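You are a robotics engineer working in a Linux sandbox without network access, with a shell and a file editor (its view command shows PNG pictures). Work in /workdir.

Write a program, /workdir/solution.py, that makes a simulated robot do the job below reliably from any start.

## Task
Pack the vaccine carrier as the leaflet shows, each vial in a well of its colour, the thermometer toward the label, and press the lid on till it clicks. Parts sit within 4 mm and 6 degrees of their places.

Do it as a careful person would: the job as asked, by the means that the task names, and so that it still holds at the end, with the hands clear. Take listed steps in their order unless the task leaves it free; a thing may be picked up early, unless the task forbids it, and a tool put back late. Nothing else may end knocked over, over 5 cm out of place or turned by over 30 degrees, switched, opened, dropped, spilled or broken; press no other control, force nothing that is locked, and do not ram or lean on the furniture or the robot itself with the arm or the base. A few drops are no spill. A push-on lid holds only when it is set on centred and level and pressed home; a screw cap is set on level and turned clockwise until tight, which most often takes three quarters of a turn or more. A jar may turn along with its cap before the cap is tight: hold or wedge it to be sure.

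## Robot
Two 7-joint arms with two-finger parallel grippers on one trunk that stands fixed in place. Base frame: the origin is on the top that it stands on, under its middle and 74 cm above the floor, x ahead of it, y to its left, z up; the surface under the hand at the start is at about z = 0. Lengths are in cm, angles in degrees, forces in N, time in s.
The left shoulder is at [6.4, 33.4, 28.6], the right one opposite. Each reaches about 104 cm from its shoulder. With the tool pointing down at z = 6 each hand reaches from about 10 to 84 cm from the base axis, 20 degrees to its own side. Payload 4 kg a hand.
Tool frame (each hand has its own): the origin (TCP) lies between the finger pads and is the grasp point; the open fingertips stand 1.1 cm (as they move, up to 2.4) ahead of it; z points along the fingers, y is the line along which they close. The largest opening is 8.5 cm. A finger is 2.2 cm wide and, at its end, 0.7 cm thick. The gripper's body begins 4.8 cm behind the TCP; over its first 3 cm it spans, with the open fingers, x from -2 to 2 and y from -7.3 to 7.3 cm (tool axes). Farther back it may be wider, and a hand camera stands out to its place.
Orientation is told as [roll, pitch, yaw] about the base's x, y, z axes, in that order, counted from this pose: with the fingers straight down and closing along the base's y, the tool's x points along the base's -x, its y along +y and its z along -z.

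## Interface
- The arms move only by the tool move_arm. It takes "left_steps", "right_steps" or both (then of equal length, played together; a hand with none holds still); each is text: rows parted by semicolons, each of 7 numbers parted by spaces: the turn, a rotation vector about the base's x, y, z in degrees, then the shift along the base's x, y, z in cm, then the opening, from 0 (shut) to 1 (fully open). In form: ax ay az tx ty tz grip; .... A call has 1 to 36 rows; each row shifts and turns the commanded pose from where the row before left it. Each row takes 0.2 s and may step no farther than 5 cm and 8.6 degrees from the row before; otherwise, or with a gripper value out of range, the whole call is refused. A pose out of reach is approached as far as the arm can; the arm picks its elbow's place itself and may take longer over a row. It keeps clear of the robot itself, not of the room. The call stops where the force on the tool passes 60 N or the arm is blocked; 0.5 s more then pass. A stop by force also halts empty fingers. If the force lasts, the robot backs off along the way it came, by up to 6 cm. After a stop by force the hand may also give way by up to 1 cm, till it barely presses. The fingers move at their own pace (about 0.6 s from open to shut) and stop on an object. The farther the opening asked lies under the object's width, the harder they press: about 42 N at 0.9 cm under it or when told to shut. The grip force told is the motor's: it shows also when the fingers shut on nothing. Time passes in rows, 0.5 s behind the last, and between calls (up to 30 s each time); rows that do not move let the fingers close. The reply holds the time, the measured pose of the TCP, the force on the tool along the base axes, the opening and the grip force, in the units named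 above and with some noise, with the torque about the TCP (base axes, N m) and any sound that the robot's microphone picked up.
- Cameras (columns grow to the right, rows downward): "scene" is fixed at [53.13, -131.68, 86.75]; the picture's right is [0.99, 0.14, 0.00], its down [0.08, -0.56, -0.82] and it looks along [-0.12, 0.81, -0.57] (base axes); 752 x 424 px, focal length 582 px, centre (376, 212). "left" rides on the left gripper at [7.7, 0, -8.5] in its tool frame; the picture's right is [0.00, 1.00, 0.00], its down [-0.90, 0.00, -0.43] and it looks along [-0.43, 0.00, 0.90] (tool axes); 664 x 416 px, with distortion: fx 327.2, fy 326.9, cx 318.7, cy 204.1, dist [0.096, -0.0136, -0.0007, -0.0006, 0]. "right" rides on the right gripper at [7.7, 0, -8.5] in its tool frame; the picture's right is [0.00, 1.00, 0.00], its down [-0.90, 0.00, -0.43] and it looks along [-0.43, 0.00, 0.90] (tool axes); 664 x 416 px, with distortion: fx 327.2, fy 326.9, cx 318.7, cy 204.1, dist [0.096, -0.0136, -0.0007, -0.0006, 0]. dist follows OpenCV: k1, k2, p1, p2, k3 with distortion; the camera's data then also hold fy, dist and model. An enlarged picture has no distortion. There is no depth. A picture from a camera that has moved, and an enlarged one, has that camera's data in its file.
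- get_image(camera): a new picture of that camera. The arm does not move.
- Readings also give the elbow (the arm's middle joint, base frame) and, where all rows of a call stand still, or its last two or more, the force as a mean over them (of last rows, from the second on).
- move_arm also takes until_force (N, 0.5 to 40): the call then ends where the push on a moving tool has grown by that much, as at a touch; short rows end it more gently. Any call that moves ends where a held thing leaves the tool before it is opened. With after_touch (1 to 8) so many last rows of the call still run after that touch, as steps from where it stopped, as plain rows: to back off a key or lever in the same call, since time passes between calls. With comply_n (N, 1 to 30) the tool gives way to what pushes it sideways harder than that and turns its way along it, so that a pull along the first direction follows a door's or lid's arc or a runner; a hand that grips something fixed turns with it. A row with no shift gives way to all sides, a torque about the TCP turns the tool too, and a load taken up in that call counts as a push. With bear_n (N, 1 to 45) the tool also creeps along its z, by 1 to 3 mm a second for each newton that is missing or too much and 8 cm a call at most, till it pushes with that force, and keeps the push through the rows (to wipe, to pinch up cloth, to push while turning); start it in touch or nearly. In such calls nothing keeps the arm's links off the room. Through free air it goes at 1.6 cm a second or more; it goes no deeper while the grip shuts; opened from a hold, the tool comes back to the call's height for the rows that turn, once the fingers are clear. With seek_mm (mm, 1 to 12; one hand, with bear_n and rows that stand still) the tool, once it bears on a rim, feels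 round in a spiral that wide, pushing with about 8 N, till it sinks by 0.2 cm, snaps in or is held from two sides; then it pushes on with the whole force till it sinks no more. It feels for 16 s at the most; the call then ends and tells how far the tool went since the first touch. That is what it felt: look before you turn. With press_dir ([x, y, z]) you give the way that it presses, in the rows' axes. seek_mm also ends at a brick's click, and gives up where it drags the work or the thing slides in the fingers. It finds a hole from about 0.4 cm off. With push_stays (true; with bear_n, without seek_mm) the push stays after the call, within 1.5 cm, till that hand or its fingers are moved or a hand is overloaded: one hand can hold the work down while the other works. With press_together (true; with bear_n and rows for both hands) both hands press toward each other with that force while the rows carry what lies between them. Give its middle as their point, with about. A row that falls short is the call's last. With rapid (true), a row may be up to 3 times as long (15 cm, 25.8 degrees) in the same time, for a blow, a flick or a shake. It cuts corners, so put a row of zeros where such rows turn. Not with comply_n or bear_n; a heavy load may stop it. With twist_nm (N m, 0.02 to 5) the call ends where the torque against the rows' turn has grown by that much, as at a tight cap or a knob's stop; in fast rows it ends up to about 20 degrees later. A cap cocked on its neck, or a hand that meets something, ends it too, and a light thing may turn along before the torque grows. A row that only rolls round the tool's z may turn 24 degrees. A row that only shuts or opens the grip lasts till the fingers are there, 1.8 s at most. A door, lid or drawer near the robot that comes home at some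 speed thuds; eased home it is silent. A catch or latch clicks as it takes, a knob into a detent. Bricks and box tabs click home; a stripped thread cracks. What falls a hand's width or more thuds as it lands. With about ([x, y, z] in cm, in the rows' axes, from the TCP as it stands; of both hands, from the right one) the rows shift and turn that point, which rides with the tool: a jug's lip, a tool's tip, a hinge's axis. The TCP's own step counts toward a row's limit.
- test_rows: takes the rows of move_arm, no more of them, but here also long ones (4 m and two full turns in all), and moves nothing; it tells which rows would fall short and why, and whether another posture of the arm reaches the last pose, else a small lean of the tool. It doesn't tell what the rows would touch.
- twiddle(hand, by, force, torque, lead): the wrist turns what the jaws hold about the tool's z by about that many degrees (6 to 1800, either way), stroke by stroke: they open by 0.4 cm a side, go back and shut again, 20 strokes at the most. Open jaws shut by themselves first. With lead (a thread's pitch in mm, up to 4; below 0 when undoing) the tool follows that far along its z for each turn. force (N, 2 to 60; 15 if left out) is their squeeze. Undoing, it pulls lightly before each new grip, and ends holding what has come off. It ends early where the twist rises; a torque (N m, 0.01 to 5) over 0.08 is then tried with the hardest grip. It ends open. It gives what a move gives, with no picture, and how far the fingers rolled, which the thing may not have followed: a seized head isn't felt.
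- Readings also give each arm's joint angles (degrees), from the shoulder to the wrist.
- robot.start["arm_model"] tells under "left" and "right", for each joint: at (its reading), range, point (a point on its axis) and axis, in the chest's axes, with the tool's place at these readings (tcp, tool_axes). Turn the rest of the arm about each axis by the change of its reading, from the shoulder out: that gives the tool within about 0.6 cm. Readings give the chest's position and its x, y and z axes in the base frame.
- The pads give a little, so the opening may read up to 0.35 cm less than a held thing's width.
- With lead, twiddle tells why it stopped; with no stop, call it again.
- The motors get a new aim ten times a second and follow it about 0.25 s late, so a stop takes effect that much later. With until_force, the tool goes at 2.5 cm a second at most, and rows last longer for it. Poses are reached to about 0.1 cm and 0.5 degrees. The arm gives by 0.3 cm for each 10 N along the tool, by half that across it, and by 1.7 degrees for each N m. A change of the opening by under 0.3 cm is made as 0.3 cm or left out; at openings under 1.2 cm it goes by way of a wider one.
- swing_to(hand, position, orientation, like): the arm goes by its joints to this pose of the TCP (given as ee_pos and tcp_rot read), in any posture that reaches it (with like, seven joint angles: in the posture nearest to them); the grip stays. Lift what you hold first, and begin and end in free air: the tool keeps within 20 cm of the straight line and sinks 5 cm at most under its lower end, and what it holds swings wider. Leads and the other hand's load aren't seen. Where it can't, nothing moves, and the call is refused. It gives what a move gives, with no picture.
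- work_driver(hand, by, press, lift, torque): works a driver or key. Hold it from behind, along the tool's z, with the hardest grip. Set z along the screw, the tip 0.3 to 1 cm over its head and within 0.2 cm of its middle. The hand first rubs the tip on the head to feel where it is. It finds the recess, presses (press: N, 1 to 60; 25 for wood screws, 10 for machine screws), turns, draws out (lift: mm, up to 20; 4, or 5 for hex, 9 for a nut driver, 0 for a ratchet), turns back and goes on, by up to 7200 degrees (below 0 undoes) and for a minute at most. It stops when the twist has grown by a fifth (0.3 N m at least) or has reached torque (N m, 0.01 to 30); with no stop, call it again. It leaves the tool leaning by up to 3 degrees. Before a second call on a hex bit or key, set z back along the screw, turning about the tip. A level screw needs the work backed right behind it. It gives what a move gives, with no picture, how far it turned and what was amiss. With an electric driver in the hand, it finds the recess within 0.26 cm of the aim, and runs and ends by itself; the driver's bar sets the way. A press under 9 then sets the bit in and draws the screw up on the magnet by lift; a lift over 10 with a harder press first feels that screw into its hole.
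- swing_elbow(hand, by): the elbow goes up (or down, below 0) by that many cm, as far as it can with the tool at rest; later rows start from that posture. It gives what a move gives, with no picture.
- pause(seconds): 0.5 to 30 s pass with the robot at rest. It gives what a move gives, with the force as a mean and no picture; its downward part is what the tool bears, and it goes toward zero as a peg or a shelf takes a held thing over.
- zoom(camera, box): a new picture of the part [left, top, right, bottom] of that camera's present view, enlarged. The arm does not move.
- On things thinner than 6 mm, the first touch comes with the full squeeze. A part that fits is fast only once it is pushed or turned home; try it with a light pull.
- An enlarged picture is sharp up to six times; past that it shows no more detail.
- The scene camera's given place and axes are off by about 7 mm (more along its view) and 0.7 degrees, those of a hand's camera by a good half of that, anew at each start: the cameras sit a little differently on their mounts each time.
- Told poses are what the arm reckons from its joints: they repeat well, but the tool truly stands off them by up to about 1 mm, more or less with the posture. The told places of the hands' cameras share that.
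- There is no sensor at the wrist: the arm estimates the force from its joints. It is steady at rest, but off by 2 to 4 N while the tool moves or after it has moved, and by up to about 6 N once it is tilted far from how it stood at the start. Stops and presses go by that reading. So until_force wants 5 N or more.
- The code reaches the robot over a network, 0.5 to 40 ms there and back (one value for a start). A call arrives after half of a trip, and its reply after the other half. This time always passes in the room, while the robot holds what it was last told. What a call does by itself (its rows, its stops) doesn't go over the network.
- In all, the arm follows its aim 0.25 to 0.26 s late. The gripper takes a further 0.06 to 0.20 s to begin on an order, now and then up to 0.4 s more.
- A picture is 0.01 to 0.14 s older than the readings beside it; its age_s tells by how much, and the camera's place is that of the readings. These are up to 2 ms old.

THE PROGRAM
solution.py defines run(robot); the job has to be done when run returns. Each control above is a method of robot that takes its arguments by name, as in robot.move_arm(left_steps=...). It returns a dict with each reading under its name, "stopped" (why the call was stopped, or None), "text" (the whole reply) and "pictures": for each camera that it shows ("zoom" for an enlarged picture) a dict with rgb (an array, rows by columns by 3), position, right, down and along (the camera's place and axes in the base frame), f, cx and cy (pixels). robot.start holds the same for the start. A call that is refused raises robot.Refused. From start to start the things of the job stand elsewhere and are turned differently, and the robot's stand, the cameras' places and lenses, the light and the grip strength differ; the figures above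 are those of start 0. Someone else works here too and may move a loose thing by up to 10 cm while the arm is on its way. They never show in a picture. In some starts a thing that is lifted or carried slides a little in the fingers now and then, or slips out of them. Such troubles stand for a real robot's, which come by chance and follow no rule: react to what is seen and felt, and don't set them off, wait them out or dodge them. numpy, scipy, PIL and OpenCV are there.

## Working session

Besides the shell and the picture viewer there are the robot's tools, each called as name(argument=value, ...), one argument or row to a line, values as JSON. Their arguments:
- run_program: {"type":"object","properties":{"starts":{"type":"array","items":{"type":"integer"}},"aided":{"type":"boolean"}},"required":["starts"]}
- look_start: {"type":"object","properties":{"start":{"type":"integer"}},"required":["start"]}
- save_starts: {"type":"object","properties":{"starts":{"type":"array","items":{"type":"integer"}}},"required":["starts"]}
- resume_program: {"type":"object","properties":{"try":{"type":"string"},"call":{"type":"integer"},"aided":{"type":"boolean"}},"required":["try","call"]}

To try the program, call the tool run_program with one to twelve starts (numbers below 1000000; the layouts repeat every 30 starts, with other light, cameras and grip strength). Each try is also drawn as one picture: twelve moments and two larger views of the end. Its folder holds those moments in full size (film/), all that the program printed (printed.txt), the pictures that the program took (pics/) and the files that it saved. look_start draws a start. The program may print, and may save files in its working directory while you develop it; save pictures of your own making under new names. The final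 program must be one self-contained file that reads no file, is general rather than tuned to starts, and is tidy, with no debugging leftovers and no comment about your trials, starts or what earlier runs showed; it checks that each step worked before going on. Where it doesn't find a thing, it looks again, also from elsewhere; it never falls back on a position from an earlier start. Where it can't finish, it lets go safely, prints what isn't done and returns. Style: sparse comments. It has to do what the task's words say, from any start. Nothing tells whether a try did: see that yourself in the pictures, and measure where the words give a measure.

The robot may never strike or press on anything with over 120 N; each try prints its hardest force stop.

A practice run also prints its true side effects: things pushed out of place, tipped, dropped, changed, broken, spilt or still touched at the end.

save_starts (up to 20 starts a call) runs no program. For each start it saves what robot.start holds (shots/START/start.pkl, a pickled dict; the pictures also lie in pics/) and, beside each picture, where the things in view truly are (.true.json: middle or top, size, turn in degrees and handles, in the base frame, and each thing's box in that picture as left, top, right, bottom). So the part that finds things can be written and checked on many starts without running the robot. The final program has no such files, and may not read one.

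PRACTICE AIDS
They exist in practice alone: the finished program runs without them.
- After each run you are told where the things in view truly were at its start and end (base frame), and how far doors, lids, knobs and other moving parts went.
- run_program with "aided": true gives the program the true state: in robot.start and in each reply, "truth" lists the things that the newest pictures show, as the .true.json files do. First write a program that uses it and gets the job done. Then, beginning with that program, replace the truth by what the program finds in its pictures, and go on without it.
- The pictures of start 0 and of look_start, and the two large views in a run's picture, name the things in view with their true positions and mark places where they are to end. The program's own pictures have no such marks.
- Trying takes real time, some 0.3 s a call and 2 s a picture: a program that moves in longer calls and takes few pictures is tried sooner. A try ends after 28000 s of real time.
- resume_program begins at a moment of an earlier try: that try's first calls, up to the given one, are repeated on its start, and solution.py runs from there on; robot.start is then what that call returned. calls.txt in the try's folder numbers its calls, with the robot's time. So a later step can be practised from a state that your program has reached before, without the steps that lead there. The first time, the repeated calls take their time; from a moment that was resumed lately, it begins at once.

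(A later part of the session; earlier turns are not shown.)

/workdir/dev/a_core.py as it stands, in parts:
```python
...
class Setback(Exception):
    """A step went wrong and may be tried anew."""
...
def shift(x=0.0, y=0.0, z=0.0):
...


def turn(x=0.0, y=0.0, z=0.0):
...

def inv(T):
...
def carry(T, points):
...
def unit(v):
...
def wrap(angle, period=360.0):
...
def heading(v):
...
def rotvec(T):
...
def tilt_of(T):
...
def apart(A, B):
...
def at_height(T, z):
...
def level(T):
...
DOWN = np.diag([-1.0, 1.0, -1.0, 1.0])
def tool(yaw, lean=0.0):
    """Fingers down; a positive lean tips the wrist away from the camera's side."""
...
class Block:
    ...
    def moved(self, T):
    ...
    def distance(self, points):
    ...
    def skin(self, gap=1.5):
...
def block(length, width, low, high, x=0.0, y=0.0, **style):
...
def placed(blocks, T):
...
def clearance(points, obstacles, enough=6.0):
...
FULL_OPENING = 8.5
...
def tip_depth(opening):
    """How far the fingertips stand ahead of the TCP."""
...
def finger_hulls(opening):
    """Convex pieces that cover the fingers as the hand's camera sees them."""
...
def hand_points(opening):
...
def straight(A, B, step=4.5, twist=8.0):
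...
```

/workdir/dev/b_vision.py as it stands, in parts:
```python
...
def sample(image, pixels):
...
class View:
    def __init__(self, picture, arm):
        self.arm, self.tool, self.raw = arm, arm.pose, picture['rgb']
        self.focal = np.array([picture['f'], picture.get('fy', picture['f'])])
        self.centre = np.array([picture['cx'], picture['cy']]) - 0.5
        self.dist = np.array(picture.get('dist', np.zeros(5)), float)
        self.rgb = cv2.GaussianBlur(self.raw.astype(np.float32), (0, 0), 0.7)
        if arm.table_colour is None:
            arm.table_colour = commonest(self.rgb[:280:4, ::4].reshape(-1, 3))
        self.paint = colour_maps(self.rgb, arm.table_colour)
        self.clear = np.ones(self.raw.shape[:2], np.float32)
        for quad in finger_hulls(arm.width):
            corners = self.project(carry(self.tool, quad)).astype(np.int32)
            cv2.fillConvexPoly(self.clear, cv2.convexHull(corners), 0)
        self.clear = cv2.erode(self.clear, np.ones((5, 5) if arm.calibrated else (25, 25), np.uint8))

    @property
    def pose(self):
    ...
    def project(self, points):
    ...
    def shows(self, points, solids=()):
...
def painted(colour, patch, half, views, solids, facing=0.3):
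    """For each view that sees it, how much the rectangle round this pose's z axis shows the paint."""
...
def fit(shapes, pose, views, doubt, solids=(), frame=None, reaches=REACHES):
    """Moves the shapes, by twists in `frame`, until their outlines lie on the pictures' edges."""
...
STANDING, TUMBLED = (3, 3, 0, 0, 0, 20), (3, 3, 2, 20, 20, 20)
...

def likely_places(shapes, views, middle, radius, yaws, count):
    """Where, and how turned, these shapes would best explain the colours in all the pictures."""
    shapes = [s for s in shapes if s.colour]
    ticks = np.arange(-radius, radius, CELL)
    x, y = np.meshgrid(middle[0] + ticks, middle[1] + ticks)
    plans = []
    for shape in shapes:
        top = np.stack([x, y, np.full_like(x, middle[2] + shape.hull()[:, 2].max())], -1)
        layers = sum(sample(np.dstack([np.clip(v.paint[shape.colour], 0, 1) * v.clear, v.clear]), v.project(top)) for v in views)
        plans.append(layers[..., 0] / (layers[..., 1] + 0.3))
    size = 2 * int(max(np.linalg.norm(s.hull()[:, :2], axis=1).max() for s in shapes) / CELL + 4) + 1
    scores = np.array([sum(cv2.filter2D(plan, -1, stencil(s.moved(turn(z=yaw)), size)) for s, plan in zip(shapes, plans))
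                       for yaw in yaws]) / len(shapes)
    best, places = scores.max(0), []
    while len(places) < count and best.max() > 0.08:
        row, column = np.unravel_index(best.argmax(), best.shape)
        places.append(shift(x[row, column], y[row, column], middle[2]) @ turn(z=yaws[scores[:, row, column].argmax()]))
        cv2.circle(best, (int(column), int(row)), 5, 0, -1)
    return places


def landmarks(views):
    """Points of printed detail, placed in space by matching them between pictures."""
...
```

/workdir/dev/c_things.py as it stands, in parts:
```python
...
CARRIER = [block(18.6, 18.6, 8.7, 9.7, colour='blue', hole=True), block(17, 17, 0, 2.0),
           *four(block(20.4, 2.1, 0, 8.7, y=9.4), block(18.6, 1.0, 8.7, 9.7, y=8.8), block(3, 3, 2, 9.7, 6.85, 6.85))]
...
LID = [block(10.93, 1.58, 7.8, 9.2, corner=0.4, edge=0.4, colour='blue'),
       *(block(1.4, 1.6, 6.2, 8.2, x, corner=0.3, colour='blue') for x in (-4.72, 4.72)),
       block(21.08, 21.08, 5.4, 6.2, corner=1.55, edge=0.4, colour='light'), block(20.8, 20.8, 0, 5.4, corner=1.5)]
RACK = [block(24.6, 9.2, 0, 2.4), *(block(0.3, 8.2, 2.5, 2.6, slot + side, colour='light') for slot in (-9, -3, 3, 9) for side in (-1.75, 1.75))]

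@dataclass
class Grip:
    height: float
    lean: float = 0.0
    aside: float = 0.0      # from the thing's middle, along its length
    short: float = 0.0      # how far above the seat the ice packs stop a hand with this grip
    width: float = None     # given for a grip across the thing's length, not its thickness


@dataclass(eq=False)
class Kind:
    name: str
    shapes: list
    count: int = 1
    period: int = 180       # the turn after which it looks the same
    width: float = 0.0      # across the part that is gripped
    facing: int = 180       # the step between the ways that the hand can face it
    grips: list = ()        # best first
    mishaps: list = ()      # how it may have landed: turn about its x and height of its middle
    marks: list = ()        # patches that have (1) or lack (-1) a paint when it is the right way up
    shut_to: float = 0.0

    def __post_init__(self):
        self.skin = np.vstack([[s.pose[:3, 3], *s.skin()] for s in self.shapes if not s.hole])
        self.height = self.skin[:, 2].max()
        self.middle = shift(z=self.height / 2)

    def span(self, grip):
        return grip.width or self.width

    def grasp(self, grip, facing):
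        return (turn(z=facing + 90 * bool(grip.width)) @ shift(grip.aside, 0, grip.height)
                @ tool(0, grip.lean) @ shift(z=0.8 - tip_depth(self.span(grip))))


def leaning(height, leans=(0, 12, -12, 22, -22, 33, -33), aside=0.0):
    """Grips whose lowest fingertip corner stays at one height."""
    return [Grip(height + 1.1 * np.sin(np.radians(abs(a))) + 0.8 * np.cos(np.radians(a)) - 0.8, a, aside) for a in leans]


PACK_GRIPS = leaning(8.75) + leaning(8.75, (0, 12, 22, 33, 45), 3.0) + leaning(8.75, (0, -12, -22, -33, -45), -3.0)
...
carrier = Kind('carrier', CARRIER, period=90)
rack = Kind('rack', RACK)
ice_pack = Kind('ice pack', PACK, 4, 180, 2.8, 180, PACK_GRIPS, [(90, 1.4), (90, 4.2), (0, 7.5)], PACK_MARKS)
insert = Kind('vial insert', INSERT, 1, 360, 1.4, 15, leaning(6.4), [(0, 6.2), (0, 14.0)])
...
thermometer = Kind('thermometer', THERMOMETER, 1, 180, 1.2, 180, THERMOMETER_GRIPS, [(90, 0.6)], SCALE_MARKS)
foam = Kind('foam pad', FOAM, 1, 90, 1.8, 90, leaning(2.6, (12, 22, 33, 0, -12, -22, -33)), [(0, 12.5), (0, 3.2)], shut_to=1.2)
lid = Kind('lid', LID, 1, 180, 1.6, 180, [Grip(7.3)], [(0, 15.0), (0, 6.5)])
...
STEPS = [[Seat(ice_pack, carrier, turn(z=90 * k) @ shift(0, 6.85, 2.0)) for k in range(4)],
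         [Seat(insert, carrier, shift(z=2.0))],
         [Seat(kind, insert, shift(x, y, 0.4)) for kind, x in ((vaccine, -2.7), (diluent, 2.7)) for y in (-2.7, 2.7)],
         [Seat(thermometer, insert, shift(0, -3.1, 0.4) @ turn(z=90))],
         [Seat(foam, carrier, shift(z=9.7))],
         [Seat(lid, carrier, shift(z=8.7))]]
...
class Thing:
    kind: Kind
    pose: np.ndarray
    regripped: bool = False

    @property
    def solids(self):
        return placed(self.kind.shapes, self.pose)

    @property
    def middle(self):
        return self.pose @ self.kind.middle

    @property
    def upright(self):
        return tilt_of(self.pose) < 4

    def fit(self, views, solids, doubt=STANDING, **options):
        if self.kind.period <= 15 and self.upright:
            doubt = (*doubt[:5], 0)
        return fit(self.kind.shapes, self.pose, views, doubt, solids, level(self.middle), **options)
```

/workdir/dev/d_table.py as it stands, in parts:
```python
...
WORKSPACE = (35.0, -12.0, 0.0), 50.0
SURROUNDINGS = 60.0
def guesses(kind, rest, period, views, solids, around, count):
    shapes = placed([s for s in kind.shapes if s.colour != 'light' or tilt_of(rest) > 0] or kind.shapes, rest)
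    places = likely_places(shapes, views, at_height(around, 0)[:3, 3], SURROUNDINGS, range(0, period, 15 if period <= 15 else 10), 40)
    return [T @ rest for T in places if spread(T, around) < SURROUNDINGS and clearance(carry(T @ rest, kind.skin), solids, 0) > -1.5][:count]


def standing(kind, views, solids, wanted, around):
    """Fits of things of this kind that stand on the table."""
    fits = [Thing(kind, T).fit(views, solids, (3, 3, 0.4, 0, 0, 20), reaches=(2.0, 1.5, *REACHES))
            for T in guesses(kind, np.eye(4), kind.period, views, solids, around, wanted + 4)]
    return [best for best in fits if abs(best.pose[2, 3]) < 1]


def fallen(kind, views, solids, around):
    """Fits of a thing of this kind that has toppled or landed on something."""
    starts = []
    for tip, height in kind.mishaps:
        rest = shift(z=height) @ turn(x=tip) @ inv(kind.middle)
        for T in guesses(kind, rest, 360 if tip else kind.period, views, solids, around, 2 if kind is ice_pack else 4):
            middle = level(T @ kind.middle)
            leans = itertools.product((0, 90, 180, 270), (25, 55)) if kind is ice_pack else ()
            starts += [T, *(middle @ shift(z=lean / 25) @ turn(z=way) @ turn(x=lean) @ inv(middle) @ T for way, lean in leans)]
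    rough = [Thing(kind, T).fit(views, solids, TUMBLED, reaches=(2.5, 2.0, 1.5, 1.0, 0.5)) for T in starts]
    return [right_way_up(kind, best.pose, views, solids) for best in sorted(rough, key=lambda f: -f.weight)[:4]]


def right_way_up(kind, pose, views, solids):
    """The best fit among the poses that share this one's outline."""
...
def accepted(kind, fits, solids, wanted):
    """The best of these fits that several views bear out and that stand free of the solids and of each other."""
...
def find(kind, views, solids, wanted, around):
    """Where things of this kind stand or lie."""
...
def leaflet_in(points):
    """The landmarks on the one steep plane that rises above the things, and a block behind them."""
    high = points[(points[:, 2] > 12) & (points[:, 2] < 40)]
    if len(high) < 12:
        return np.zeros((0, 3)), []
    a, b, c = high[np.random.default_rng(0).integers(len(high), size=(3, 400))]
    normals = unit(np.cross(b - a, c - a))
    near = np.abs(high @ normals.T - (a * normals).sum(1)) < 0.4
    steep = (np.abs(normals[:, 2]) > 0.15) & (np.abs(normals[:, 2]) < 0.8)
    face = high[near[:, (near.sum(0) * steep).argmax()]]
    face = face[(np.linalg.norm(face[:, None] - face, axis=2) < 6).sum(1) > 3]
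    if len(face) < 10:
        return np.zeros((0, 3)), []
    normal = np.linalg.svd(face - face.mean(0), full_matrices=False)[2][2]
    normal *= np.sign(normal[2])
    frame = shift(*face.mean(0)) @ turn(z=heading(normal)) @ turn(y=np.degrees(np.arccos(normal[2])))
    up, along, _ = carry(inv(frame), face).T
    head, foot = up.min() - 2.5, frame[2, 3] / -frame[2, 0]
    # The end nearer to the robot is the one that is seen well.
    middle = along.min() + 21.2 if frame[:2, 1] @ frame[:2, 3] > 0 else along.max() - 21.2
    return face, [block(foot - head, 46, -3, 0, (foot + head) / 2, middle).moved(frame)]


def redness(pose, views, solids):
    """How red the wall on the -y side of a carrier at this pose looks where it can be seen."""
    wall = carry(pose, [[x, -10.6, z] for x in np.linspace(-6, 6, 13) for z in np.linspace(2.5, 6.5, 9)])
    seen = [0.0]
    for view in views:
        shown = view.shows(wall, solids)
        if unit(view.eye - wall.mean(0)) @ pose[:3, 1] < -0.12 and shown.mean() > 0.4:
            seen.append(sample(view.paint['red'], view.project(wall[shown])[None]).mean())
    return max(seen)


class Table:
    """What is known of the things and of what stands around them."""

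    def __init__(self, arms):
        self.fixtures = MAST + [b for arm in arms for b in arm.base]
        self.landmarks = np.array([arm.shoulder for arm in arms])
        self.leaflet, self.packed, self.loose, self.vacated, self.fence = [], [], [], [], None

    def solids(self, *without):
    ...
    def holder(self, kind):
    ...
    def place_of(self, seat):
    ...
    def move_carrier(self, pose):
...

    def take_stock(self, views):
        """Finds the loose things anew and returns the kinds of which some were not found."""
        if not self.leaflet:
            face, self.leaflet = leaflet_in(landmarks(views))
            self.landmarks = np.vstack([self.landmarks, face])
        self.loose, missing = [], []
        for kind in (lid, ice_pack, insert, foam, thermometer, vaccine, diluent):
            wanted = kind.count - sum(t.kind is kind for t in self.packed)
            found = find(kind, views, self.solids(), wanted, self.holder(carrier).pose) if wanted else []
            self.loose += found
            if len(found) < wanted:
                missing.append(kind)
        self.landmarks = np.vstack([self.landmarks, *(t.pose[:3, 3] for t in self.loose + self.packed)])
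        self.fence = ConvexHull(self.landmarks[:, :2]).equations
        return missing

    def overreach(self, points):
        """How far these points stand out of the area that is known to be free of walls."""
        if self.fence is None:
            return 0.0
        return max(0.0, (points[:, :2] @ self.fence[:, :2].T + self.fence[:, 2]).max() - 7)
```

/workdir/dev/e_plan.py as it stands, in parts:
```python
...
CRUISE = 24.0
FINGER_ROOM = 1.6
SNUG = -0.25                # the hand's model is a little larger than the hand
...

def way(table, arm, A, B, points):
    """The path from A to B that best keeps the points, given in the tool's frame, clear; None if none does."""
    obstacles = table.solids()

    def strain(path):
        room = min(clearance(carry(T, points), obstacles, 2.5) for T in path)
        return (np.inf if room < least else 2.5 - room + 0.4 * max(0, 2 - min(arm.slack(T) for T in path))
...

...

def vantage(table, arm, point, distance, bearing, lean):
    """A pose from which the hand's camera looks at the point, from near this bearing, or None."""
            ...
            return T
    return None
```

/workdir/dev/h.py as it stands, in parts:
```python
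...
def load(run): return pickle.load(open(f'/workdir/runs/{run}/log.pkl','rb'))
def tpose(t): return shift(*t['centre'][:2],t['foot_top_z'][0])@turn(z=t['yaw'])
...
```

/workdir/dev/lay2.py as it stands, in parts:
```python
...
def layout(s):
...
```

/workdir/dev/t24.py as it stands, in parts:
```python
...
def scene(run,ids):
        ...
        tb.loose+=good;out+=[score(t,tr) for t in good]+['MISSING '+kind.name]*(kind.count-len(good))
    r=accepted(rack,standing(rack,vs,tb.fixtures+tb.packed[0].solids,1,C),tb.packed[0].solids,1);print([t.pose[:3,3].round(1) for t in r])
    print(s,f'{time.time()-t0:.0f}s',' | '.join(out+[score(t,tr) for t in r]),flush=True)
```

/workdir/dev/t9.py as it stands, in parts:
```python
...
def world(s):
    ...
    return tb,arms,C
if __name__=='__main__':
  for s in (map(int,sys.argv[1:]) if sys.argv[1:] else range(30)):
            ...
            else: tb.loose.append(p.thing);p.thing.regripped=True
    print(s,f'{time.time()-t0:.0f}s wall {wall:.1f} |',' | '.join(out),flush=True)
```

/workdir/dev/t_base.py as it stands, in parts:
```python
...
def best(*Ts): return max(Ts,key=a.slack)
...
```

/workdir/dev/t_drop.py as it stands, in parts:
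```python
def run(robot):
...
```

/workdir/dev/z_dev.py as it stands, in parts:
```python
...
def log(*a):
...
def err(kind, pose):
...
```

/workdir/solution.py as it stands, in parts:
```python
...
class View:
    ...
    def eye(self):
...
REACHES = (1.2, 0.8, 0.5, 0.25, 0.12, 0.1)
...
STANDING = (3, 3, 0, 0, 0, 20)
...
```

```bash
cd /workdir/dev && sed -i "s/ or tilt_of(rest) > 0\] or kind.shapes, rest)/ or tilt_of(rest) > 0], rest)/" d_table.py && python3 - <<'E'
s=open('t24.py').read()
a=s.index("    r=accepted(rack");b=s.index("    print(s,f")
s=s[:a]+"    r=[]\n"+s[b:]
open('t24.py','w').write(s)
E
cat > t26.py <<'E'
from t24 import *
import lay2,glob
def test(run,ids):
    L,vs,tr,tb=scene(run,ids);s=int(run.split('start')[1])%30;t=[t for t in list(tr)+lay2.layout(s) if 'rack' in t['name']][0];R=tpose(t);C=tb.packed[0].pose
    sol=tb.solids()+[b for u in tr if 'lid' in u['name'] for b in placed(LID,tpose(u))]+leaflet_in(landmarks(vs))[1]
    P=[T for T in likely_places(RACK,vs,C[:3,3],50,range(0,180,4),12) if clearance(carry(T,rack.skin),sol,0)>-1.5]
    print(run,len(ids),[(*(inv(R)@T)[:2,3].round(1).tolist(),round(wrap(heading((inv(R)@T)[:3,0]),180))) for T in P[:3]],flush=True)
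if sys.argv[1]=='a':
    for s in(0,1,3,5,7,10): test(f'039_start{s}',range(34,41))
    for s in(3,19,24,10,8,1):
        L=load(f'019_start{s}');ids=[i for i,e in enumerate(L) if e['tag']=='views_from' and e['cam']=='right' and i>20 and abs(e['pose'][2,3]-45)<8]
        test(f'019_start{s}',ids[-7:])
E
python3 t26.py a & python3 t24.py 0 1 3 5 7 10; wait
```

```text
039_start0 7 [(6.2, 0.3, -1), (0.3, 0.6, -1), (12.4, -0.4, -1)]
039_start1 7 []
039_start3 7 [(-11.8, 0.4, -2), (-5.9, -0.1, -2), (0.1, 0.1, -2)]
039_start5 7 []
039_start7 7 [(6.1, 0.0, 0), (0.1, 0.0, 0), (12.0, 0.1, 0)]
039_start10 7 []
019_start3 7 [(-0.0, -0.0, 2), (6.0, 0.1, -2), (-6.0, -0.1, 2)]
019_start19 7 [(0.1, 0.1, 0), (-5.9, -0.3, 0), (6.1, 0.4, 0)]
019_start24 7 [(-0.0, -0.1, 1), (-11.9, -0.1, 1), (-5.9, 0.1, 1)]
019_start10 7 [(0.1, -0.1, 3), (6.0, -0.1, 3), (-0.0, 2.2, 3)]
019_start8 7 [(0.2, -0.2, 2), (6.2, 0.3, 2), (0.3, 2.0, -2)]
019_start1 7 [(0.0, 0.1, 1), (6.1, 0.7, -3), (-6.0, 0.1, 1)]
0 68s lid e0.2 t0/0 | ice  e0.1 t0/0 | ice  e0.2 t0/0 | ice  e0.7 t0/10 | MISSING ice pack | vial e0.2 t0/0 | foam e0.2 t0/0 | ther e0.2 t89/90 | vacc e0.2 t0/0 | MISSING vaccine vial | dilu e0.1 t0/0 | MISSING diluent vial
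1 50s lid e0.4 t0/0 | ice  e0.2 t0/0 | ice  e0.2 t0/0 | ice  e0.1 t90/90 | ice  e0.2 t0/0 | vial e0.2 t0/0 | foam e0.1 t0/0 | ther e0.3 t86/87 | vacc e0.2 t0/0 | vacc e0.3 t93/90 | dilu e0.1 t0/0 | dilu e0.0 t90/90
3 66s lid e0.2 t0/0 | ice  e0.1 t0/0 | ice  e0.1 t0/0 | ice  e0.1 t90/90 | ice  e0.1 t110/110 | vial e0.1 t0/0 | foam e0.1 t0/0 | ther e0.2 t89/90 | vacc e0.1 t0/0 | vacc e0.1 t91/90 | dilu e0.1 t0/0 | dilu e0.2 t92/90
5 49s lid e0.5 t0/0 | ice  e0.1 t0/0 | ice  e0.1 t0/0 | ice  e0.2 t0/0 | ice  e0.1 t90/90 | vial e0.1 t0/0 | foam e0.2 t0/0 | MISSING thermometer | vacc e0.1 t0/0 | vacc e0.2 t0/0 | dilu e0.1 t0/0 | dilu e0.2 t91/90
7 67s lid e0.6 t0/0 | ice  e0.1 t0/0 | ice  e0.1 t0/0 | ice  e0.1 t90/90 | MISSING ice pack | vial e0.1 t0/0 | foam e0.2 t0/0 | ther e0.2 t0/0 | vacc e0.2 t91/90 | vacc e0.1 t0/0 | dilu e0.1 t0/0 | dilu e0.2 t0/0
10 13s lid e0.4 t0/0 | ice  e0.2 t0/0 | ice  e0.1 t0/0 | ice  e0.2 t0/0 | ice  e0.1 t0/0 | vial e0.0 t0/0 | foam e0.2 t0/0 | ther e0.2 t0/0 | vacc e0.1 t0/0 | vacc e0.2 t92/90 | dilu e0.1 t0/0 | MISSING diluent vial
```

```bash
cd /workdir/dev && python3 - <<'E'
def sub(f,a,b):
    s=open(f).read();assert s.count(a)==1,(f,a,s.count(a));open(f,'w').write(s.replace(a,b))
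sub('b_vision.py','''def likely_places(shapes, views, middle, radius, yaws, count):
    """Where, and how turned, these shapes would best explain the colours in all the pictures."""''','''def likely_places(shapes, views, middle, radius, yaws, count, solids=()):
    """Where, and how turned, these shapes would best explain the colours that the solids leave unexplained."""''')
sub('b_vision.py','''        layers = sum(sample(np.dstack([np.clip(v.paint[shape.colour], 0, 1) * v.clear, v.clear]), v.project(top)) for v in views)
''','''        known = [s.hull() for s in solids if s.colour == shape.colour and not s.hole]
        layers = sum(sample(np.dstack([np.clip(view.paint[shape.colour], 0, 1) * free, free]), view.project(top))
                     for view in views for free in [view.without(view.clear, known, 5)])
''')
sub('b_vision.py','''        self.clear = np.ones(self.raw.shape[:2], np.float32)
        for quad in finger_hulls(arm.width):
            corners = self.project(carry(self.tool, quad)).astype(np.int32)
            cv2.fillConvexPoly(self.clear, cv2.convexHull(corners), 0)
        self.clear = cv2.erode(self.clear, np.ones((5, 5) if arm.calibrated else (25, 25), np.uint8))
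''','''        fingers = [carry(self.tool, hull) for hull in finger_hulls(arm.width)]
        self.clear = self.without(np.ones(self.raw.shape[:2], np.float32), fingers, 5 if arm.calibrated else 25)

    def without(self, mask, hulls, margin):
        rest = np.ones_like(mask)
        for hull in hulls:
            cv2.fillConvexPoly(rest, cv2.convexHull(self.project(hull).astype(np.int32)), 0)
        return mask * cv2.erode(rest, np.ones((margin, margin), np.uint8))
''')
sub('d_table.py',"range(0, period, 15 if period <= 15 else 10), 40)","range(0, period, 15 if period <= 15 else 10), 40, solids)")
sub('d_table.py','''    return [best for best in fits if abs(best.pose[2, 3]) < 1]
''','''    fits = [best for best in fits if abs(best.pose[2, 3]) < 1]
    doubtful = [best.pose for best in fits if kind is ice_pack and 0.4 < best.support < 0.8]
    return fits + [Thing(kind, T).fit(views, solids, TUMBLED) for T in doubtful]
''')
sub('d_table.py','''    rough = [Thing(kind, T).fit(views, solids, TUMBLED, reaches=(2.5, 2.0, 1.5, 1.0, 0.5)) for T in starts]
    return [right_way_up(kind, best.pose, views, solids) for best in sorted(rough, key=lambda f: -f.weight)[:4]]
''','''    rough = [Thing(kind, T).fit(nearest(views, T), solids, TUMBLED, reaches=(2.5, 2.0, 1.5, 1.0, 0.5)) for T in starts]
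    return [right_way_up(kind, best.pose, nearest(views, best.pose, 9), solids) for best in sorted(rough, key=lambda f: -f.weight)[:3]]
''')
sub('d_table.py','''def fallen(''','''def nearest(views, pose, count=5):
    return sorted(views, key=lambda view: np.linalg.norm(view.eye - pose[:3, 3]) + 100 * ~view.shows(pose[None, :3, 3])[0])[:count]


def fallen(''')
E
python3 t24.py 0 1 3 & python3 t24.py 5 7 10; wait
```

```text
0 37s lid e0.2 t0/0 | ice  e0.1 t0/0 | ice  e0.2 t0/0 | ice  e0.1 t10/10 | ice  e0.1 t36/36 | vial e0.2 t0/0 | foam e0.2 t0/0 | ther e0.2 t89/90 | vacc e0.2 t0/0 | vacc e0.1 t90/90 | dilu e0.1 t0/0 | dilu e0.3 t89/90
5 42s lid e0.2 t1/0 | ice  e0.1 t0/0 | ice  e0.1 t0/0 | ice  e0.2 t0/0 | ice  e0.1 t90/90 | vial e0.1 t0/0 | foam e0.2 t0/0 | MISSING thermometer | vacc e0.1 t0/0 | vacc e0.2 t0/0 | dilu e0.1 t0/0 | dilu e0.2 t91/90
1 40s lid e0.4 t0/0 | ice  e0.2 t0/0 | ice  e0.2 t0/0 | ice  e0.1 t90/90 | ice  e0.2 t0/0 | vial e0.2 t0/0 | foam e0.1 t0/0 | ther e0.3 t86/87 | vacc e0.2 t0/0 | vacc e0.3 t93/90 | dilu e0.1 t0/0 | dilu e0.0 t90/90
7 39s lid e0.6 t0/0 | ice  e0.1 t0/0 | ice  e0.1 t0/0 | ice  e0.1 t90/90 | ice  e0.1 t90/90 | vial e0.1 t0/0 | foam e0.2 t0/0 | ther e0.2 t0/0 | vacc e0.2 t91/90 | vacc e0.1 t0/0 | dilu e0.1 t0/0 | dilu e0.2 t0/0
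10 11s lid e0.4 t0/0 | ice  e0.2 t0/0 | ice  e0.1 t0/0 | ice  e0.2 t0/0 | ice  e0.1 t0/0 | vial e0.0 t0/0 | foam e0.2 t0/0 | ther e0.2 t0/0 | vacc e0.1 t0/0 | vacc e0.2 t92/90 | dilu e0.1 t0/0 | MISSING diluent vial
3 46s lid e0.2 t0/0 | ice  e0.1 t0/0 | ice  e0.1 t0/0 | ice  e0.1 t90/90 | ice  e0.1 t110/110 | vial e0.1 t0/0 | foam e0.1 t0/0 | ther e0.2 t89/90 | vacc e0.1 t0/0 | vacc e0.1 t91/90 | dilu e0.1 t0/0 | dilu e0.2 t92/90
```

```bash
cd /workdir/dev && python3 - <<'E'
def sub(f,a,b):
    s=open(f).read();assert s.count(a)==1,(f,a,s.count(a));open(f,'w').write(s.replace(a,b))
def between(f,a,b,new):
    s=open(f).read();i=s.index(a);j=s.index(b,i) if b else len(s);open(f,'w').write(s[:i]+new+s[j:])
sub('c_things.py',"rack = Kind('rack', RACK)\n","")
sub('c_things.py','''    def fit(self, views''','''    @property
    def on_table(self):
        return self.upright and abs(self.pose[2, 3]) < 1

    def fit(self, views''')
sub('d_table.py',"return fits + [Thing(kind, T).fit(views, solids, TUMBLED) for T in doubtful]","return fits + amiss(kind, [Thing(kind, T).fit(views, solids, TUMBLED) for T in doubtful])")
sub('d_table.py',"    return [right_way_up(kind, best.pose, nearest(views, best.pose, 9), solids) for best in sorted(rough, key=lambda f: -f.weight)[:3]]",
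"    rough = sorted(amiss(kind, rough), key=lambda f: -f.weight)[:3]\n    return amiss(kind, [right_way_up(kind, best.pose, nearest(views, best.pose, 9), solids) for best in rough])")
sub('d_table.py','''def standing(''','''def amiss(kind, fits):
    return [best for best in fits if not Thing(kind, best.pose).on_table]


def standing(''')
between('d_table.py','def redness(','class Table','')
sub('d_table.py','''and a block behind them."""''','''a block behind them, and one for the wall that it may hide."""''')
sub('d_table.py','''    return face, [block(foot - head, 46, -3, 0, (foot + head) / 2, middle).moved(frame)]''',
'''    back = level(frame @ shift(head))
    return face, [block(foot - head, 46, -3, 0, (foot + head) / 2, middle).moved(frame), block(40, 240, -40, 60, -22).moved(back)]''')
sub('d_table.py','''self.leaflet, self.packed, self.loose, self.vacated, self.fence = [], [], [], [], None''',
'''self.packed, self.loose, self.vacated = [], [], []
        self.leaflet, self.wall, self.racks, self.fence = [], [], [], None''')
between('d_table.py','    def take_stock(','    def overreach(','''    def refind_carrier(self, views):
        """Follows a carrier that has been moved; one that cannot be seen is taken to be covered."""
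        old = self.holder(carrier).pose
        for T in likely_places(CARRIER, views, *WORKSPACE, range(0, 90, 6), 3):
            best = fit(CARRIER, T, views, STANDING, reaches=(2.0, *REACHES))
            if best.support > 0.4:
                self.move_carrier(min((best.pose @ turn(z=a) for a in range(0, 360, 90)), key=lambda P: apart(P, old)[1]))
                return

    def audit(self, seats, views, leniency):
        """Books the seats that are well filled, and returns the things that sit askew in theirs."""
        askew = []
        for seat in [seat for seat in seats if seat.kind is not lid]:
            kind, place = seat.kind, self.place_of(seat)
            thing = Thing(kind, place)
            if kind.period <= 15:
                cap = painted(kind.shapes[0].colour, place @ shift(z=kind.height), (0.45, 0.45), views, self.solids())
                present = min(cap, default=0) > 0.75
                log('   audit', kind.name, cap and np.array(cap), 'TRUE', err(kind, place))  #D
            else:
                best = thing.fit(views, self.solids(), (1, 1, 0, 0, 0, 10), reaches=REACHES[1:])
                present, thing.pose = best.support > 0.5, best.pose
                log('   audit', kind.name, (inv(place) @ best.pose)[:2, 3], rotvec(inv(place) @ best.pose)[2], best.support, best.seen, 'TRUE', err(kind, place))  #D
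            gap, angle = apart(thing.pose, place)
            if present and gap < leniency * (0.3 if kind in (insert, foam) else 0.6) and angle < leniency * 4.5:
                self.packed.append(thing)
                seats.remove(seat)
            elif present:
                askew.append(thing)
        return askew

    def take_stock(self, views, known):
        """Finds the loose things anew and returns the kinds of which some were not found."""
        around = self.holder(carrier).pose
        if not self.leaflet:
            face, blocks = leaflet_in(landmarks(views))
            self.leaflet, self.wall, self.landmarks = blocks[:1], blocks[1:], np.vstack([self.landmarks, face])
        self.loose, missing = list(known), []
        for kind in (lid, ice_pack, insert, foam, thermometer, vaccine, diluent):
            wanted = kind.count - sum(t.kind is kind for t in self.packed + known)
            found = find(kind, views, self.solids(), wanted, around) if wanted else []
            self.loose += found
            if len(found) < wanted:
                missing.append(kind)
        self.landmarks = np.vstack([self.landmarks, *(t.pose[:3, 3] for t in self.loose + self.packed if t.upright)])
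        self.fence = ConvexHull(self.landmarks[:, :2]).equations
        self.find_rack(views)
        return missing

    def find_rack(self, views):
        """Where things hide a part of the rack, its place is in doubt by whole slots."""
        others = self.solids(*(t for t in self.loose if t.kind is ice_pack))
        racks = [RACK[0].moved(T) for T in likely_places(RACK, views, self.holder(carrier).pose[:3, 3], SURROUNDINGS, range(0, 180, 4), 12)]
        racks = [rack for rack in racks if clearance(rack.skin(), others, 0) > -1][:3]
        hidden = any(clearance(t.middle[None, :3, 3], racks) < 4 for t in self.loose if t.kind is ice_pack)
        self.racks = racks if hidden else racks[:1]

''')
# planning
between('e_plan.py','@dataclass\nclass Plan','def way(','''@dataclass
class Plan:
    merit: float
    arm: Arm
    thing: Thing
    grip: Grip
    grasp: np.ndarray
    opening: float
    seat: Seat = None
    in_seat: np.ndarray = None


def backed(T, distance):
    """The pose moved as nearly upward as the plane between the fingers allows."""
    return shift(*distance * unit([0, 0, 1] - T[2, 1] * T[:3, 1])) @ T


def entry(T):
    """Where the hand begins its way down to this pose: straight above it, unless it leans far."""
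    return at_height(T @ shift(z=-15 * (tilt_of(T @ DOWN) > 28)), CRUISE)


def ease(table, arms, T, opening, obstacles, least):
    """For each arm that can come down to this pose, how comfortably it does so."""
    hand = carry(T, hand_points(opening))
    slack = {arm: min(arm.slack(T), arm.slack(entry(T))) for arm in arms}
    if max(slack.values()) < 2 or hand[:, 2].min() < 0.1:
        return {}
    room = 2.5
    for pose in (T, backed(T, 3), backed(T, 6), *straight(backed(T, 6), entry(T), 9)):
        room = clearance(carry(pose, hand_points(opening)), obstacles, room)
        if room < least:
            return {}
    merit = -2.0 / (room - least + 0.3) + 0.3 * clearance(hand, table.leaflet, 5.0) - 0.25 * table.overreach(hand)
    return {arm: merit + 0.08 * min(s, 18) for arm, s in slack.items() if s >= 2}


def pickings(table, arms, thing, T, span):
    """Arm, opening and merit for taking the thing at this pose; the fingers open less in a tight spot."""
    obstacles = table.solids(thing) + table.racks * (not thing.upright)
    for room, least, cost in ((FINGER_ROOM, 0.0, 0), (0.8, SNUG, 6)):
        eases = ease(table, arms, T, span + room, obstacles, least)
        if eases:
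            return [(arm, span + room, merit - cost + 3.0 * (arm.side == 'right')) for arm, merit in eases.items()]
    return []


def plans(table, arms, things, seats):
    """The ways to bring one of the things to one of the seats, best first. A plan without a seat
    only stands a thing up or takes it out of a tight spot, so that it can be gripped anew."""
    ways = []
    for kind in dict.fromkeys(thing.kind for thing in things):
        for rank, grip in enumerate(kind.grips):
            grasps, puts = {facing: kind.grasp(grip, facing) for facing in range(0, 360, kind.facing)}, []
            for seat, (facing, G) in itertools.product([s for s in seats if s.kind is kind and not grip.width], grasps.items()):
                eases = ease(table, arms, shift(z=grip.short) @ table.place_of(seat) @ G, kind.width, table.solids(*things), SNUG)
                puts += [(seat, facing, arm, 0.5 * (merit - grip.short) - kind.choosy * rank) for arm, merit in eases.items()]
            for thing, (facing, G) in itertools.product([t for t in things if t.kind is kind], grasps.items()):
                if abs((thing.pose @ G)[2, 1]) > (0.8 if kind is ice_pack else 0.35 if kind.period > 15 else 0.14):
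                    continue
                for arm, opening, merit in pickings(table, arms, thing, thing.pose @ G, kind.span(grip)):
                    ways += [Plan(merit + more, arm, thing, grip, G, opening, seat, turn(z=final - facing))
                             for seat, final, by, more in puts if by is arm and (final - facing) % kind.period == 0]
                    if table.vacated and not thing.regripped:
                        ways.append(Plan(merit - 5.0 - 0.1 * rank, arm, thing, grip, G, opening))
    return sorted(ways, key=lambda plan: -plan.merit)


def resting_place(table, arm, thing, in_hand):
    """The roomiest pose, among the places that things have left, at which the held thing can be set down."""
    def comfort(pose):
        room = clearance(carry(pose, thing.kind.skin), table.solids(), 10.0)
        eases = ease(table, [arm], pose @ inv(in_hand), round(arm.width + 1, 1), table.solids(), 0.0)
        return eases[arm] + 0.4 * room - 0.1 * tilt_of(pose) if eases and room > 1 else -np.inf

    others = [spot @ turn(z=a) for spot in table.vacated for a in range(0, 360, 30) if thing.kind is not lid]
    return max([thing.pose, *others], key=comfort)


''')
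sub('c_things.py',"    shut_to: float = 0.0\n","    shut_to: float = 0.0\n    choosy: float = 0.2     # the merit lost with each grip further down the list\n")
sub('c_things.py',"shut_to=1.2)","shut_to=1.2, choosy=0.6)")
between('e_plan.py','def vantage(',None,'''def vantage(table, arm, point, distance, bearing, lean, leeway):
    """A pose from which the hand's camera looks at the point, from near this bearing, or None."""
    for offset in sorted(range(-leeway, leeway + 1, 15), key=abs):
        T = shift(*point) @ tool(bearing + 180 + offset, lean) @ shift(*-carry(arm.lens, [0, 0, distance]))
        hand = carry(T, hand_points(FULL_OPENING))
        if arm.slack(T) > 4 and clearance(hand, table.solids()) > 3 and (clearance(hand, table.wall) > 0 or not table.overreach(hand)):
            return T
    return None


# ---------------------------------------------------------------- a toppled ice pack
# It is too wide for the fingers, so it is dragged to a free place and tipped up onto its foot.

FOOTPRINT = block(9.5, 10.5, 0.5, 2.3, corner=0.5).skin()
DRAG_OPENING = 6.4


def lying(thing):
    """The level frame on the table under the pack, with x pointing from its cap to its foot."""
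    return shift(*thing.middle[:2, 3]) @ turn(z=heading(-thing.pose[:3, 2]))


@lru_cache
def raising(facing):
    """The poses, in that frame, that come up to the pack, tip it up and leave it. One open finger
    hooks the cap end while the other presses the foot end down, and the pack rolls on its round edge."""
    def hand(angle, lag, depth, lead):
        radius, span = 0.53, FULL_OPENING * turn(y=lag)[:3, 0]
        hook = [radius - 1.0 - span[0], 0, 2.8 + span[2] - radius]
        axis = shift(5.0 - radius + radius * np.radians(angle) + lead, 0, radius - depth) @ turn(y=angle)
        return (shift(*carry(axis, hook)) @ turn(y=min(angle - lag, 58)) @ shift(FULL_OPENING / 2)
                @ tool(facing) @ shift(z=-tip_depth(FULL_OPENING)))

    rows, *columns = np.transpose([(0, 0, 3, 0, 0), (2, 0, 3, 0.9, 0.27), (5, 0, 12.2, 0.9, 0.27), (7, 7, 12.2, 0.9, 0.77),
                                   (15, 40, 12.2, 0.9, 0.77), (21, 62, 12.2, 0.35, 0.4), (29, 94, 12.2, 0.3, 0.4)])
    tipping = [hand(*(np.interp(row, rows, column) for column in columns)) for row in range(30)]
    leaving = [shift(x, 0, z) @ tipping[-1] for x, z in ((0, 0.7), (0.4, 1.6), (1.5, 3), (2.5, 6), (3, 10), (3, 14))]
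    return [hand(0, 3, -0.2, lead) for lead in (-1.0, -0.7, -0.35, 0)], tipping, leaving


def raiser(arms, place, obstacles, margin):
    """The arm and the facing with which a pack that lies here can be tipped up, or None."""
    for arm, facing in itertools.product(arms, (90, -90)):
        coming, tipping, leaving = raising(facing)
        poses = [place @ T for T in (leaving[-1], *tipping[::-4], coming[0], shift(z=8) @ coming[0], entry(coming[0]))]
        if (all(arm.slack(T) > 3 + 4 * margin for T in poses)
                and clearance(carry(place @ shift(4), FOOTPRINT), obstacles, 3) > 0.2 + margin
                and all(clearance(carry(T, hand_points(FULL_OPENING)), obstacles, 3) > 0.2 + margin for T in poses)):
            return arm, facing
    return None


def dragger(arms, places, height, obstacles):
    """The arm, and its pose relative to the pack, that can drag it through these places, or None."""
    for lean, arm, facing in itertools.product((0, 15, -15, 28, -28), arms, (0, 180, 90, 270)):
        G = shift(z=height + 1.1 * abs(np.sin(np.radians(lean)))) @ tool(facing, lean) @ shift(z=-tip_depth(DRAG_OPENING))
        poses = [entry(places[0] @ G), shift(z=8) @ places[0] @ G, *(place @ G for place in places), entry(places[-1] @ G)]
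        if all(arm.slack(T) > 3 for T in poses) and all(clearance(carry(T, hand_points(DRAG_OPENING)), obstacles, 1) > 0.3 for T in poses):
            return arm, G
    return None


def drag_for(table, arms, thing, obstacles, flat):
    """Arm, hold, and the places of a straight drag and of a turn, that bring the pack to where it can be
    tipped up. Failing that, or if it rests on something, they bring it into the open."""
    here = lying(thing)
    height = thing.middle[2, 3] + 1.4 / max(abs(thing.pose[2, 1]), 0.5)
    touched = [b for b in obstacles if b.distance(carry(here, FOOTPRINT)).min() < 0.3]
    others = [b for b in obstacles if b not in touched]

    def room(place, blocks):
        return clearance(carry(place, FOOTPRINT), blocks, 4)

    def passable(place):
        middles = carry(np.eye(4), [[*here[:2, 3], 1.4], [*place[:2, 3], 1.4]])
        return (room(place, others) > 0.2 and all(np.diff(b.distance(middles)) > -0.1 for b in touched)
                and table.overreach(middles[1:]) <= table.overreach(middles[:1]))

    lines = [[here]]
    for bearing in range(0, 360, 15):
        ray = [shift(*distance * turn(z=bearing)[:3, 0]) @ here for distance in range(0, 32, 2)]
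        ray = [here, *itertools.takewhile(passable, ray[1:])]
        lines += [ray[:end] for end in range(2, len(ray) + 1, 1 + (len(ray) > 6))]
    lines = [(line, room(line[-1], obstacles)) for line in sorted(lines, key=len)]
    for line, free in lines * flat:
        arcs = [list(itertools.takewhile(lambda T: room(T, obstacles) > 0.2, (line[-1] @ turn(z=a) for a in range(0, 225 * sign, 15 * sign))))
                for sign in (1, -1)]
        for arc in sorted((arc[:end + 1] for arc in arcs for end in range(len(arc))), key=len):
            hold = raiser(arms, arc[-1], obstacles, 1.2) and dragger(arms, line + arc, height, obstacles)
            if hold:
                return *hold, line, arc
    for line, free in sorted(lines[1:], key=lambda option: 0.3 * len(option[0]) - option[1]):
        hold = free > 0.5 and dragger(arms, line, height, obstacles)
        if hold:
            return *hold, line, line[-1:]
    raise Setback('the toppled ice pack is boxed in')
''')
E
cat > t27.py <<'E'
from t9 import *
def scene(s):
    tb,arms,C=world(s);st=layout(s);tb.racks=[RACK[0].moved(tpose(t)) for t in st if 'rack' in t['name']]
    F=tb.leaflet[0].pose@shift(z=16);tb.wall=[block(240,40,-40,60,y=22).moved(level(F))]
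    return tb,arms,C
if __name__=='__main__':
  for s in map(int,sys.argv[1:]):
    tb,arms,C=scene(s);rng=np.random.default_rng(s);packs=[t for t in tb.loose if t.kind is ice_pack];tb.loose=[t for t in tb.loose if t not in packs]
    tb.packed+=[Thing(ice_pack,tb.place_of(x)) for x in STEPS[0][:3]];out=[];t0=time.time()
    for p in packs:
      for side in(1,-1):
        racked=p.pose[2,3]>.2
        if racked and rng.random()<.5: continue
        P=at_height(p.pose,0)@turn(z=rng.normal(0,8))@shift(rng.normal(0,1),side*rng.uniform(4,8),4.0 if racked else 1.4)@turn(x=-90*side)@inv(ice_pack.middle)
        th=Thing(ice_pack,P);obs=tb.solids()+tb.racks+tb.wall
        if clearance(carry(P,ice_pack.skin),tb.solids(),0)<-.2 or (not racked and clearance(carry(P,ice_pack.skin),tb.racks,0)<-.2): continue
        r=('R' if racked else str(p.pose[:2,3].round().astype(int).tolist()).replace(' ',''))+':'
        for k in range(5):
            flat=th.middle[2,3]<1.9;x=flat and raiser(arms,lying(th),obs,0)
            if x: r+='UP'+x[0].side[0];break
            try: arm,G,line,arc=drag_for(tb,arms,th,obs,flat)
            except Setback: r+='BOXED';break
            r+=f'{arm.side[0]}{2*len(line)-2}/{15*len(arc)-15},';th.pose=arc[-1]@inv(lying(th))@shift(z=1.4-th.middle[2,3])@th.pose
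        out.append(r)
    print(s,f'{time.time()-t0:.0f}s',' '.join(out),flush=True)
E
(python3 t27.py 0 1 2 3 4 5 6 7 8 9 10 11 12 13 14 > a.txt 2>&1 & python3 t27.py 15 16 17 18 19 20 21 22 23 24 25 26 27 28 29 > b.txt 2>&1; wait); cat a.txt b.txt
```

```text
Traceback (most recent call last):
  File "/workdir/dev/t27.py", line 21, in <module>
    try: arm,G,line,arc=drag_for(tb,arms,th,obs,flat)
                        ~~~~~~~~^^^^^^^^^^^^^^^^^^^^^
  File "e_plan", line 205, in drag_for
TypeError: can't multiply sequence by non-int of type 'numpy.bool'
Traceback (most recent call last):
  File "/workdir/dev/t27.py", line 21, in <module>
    try: arm,G,line,arc=drag_for(tb,arms,th,obs,flat)
                        ~~~~~~~~^^^^^^^^^^^^^^^^^^^^^
  File "e_plan", line 205, in drag_for
TypeError: can't multiply sequence by non-int of type 'numpy.bool'
```

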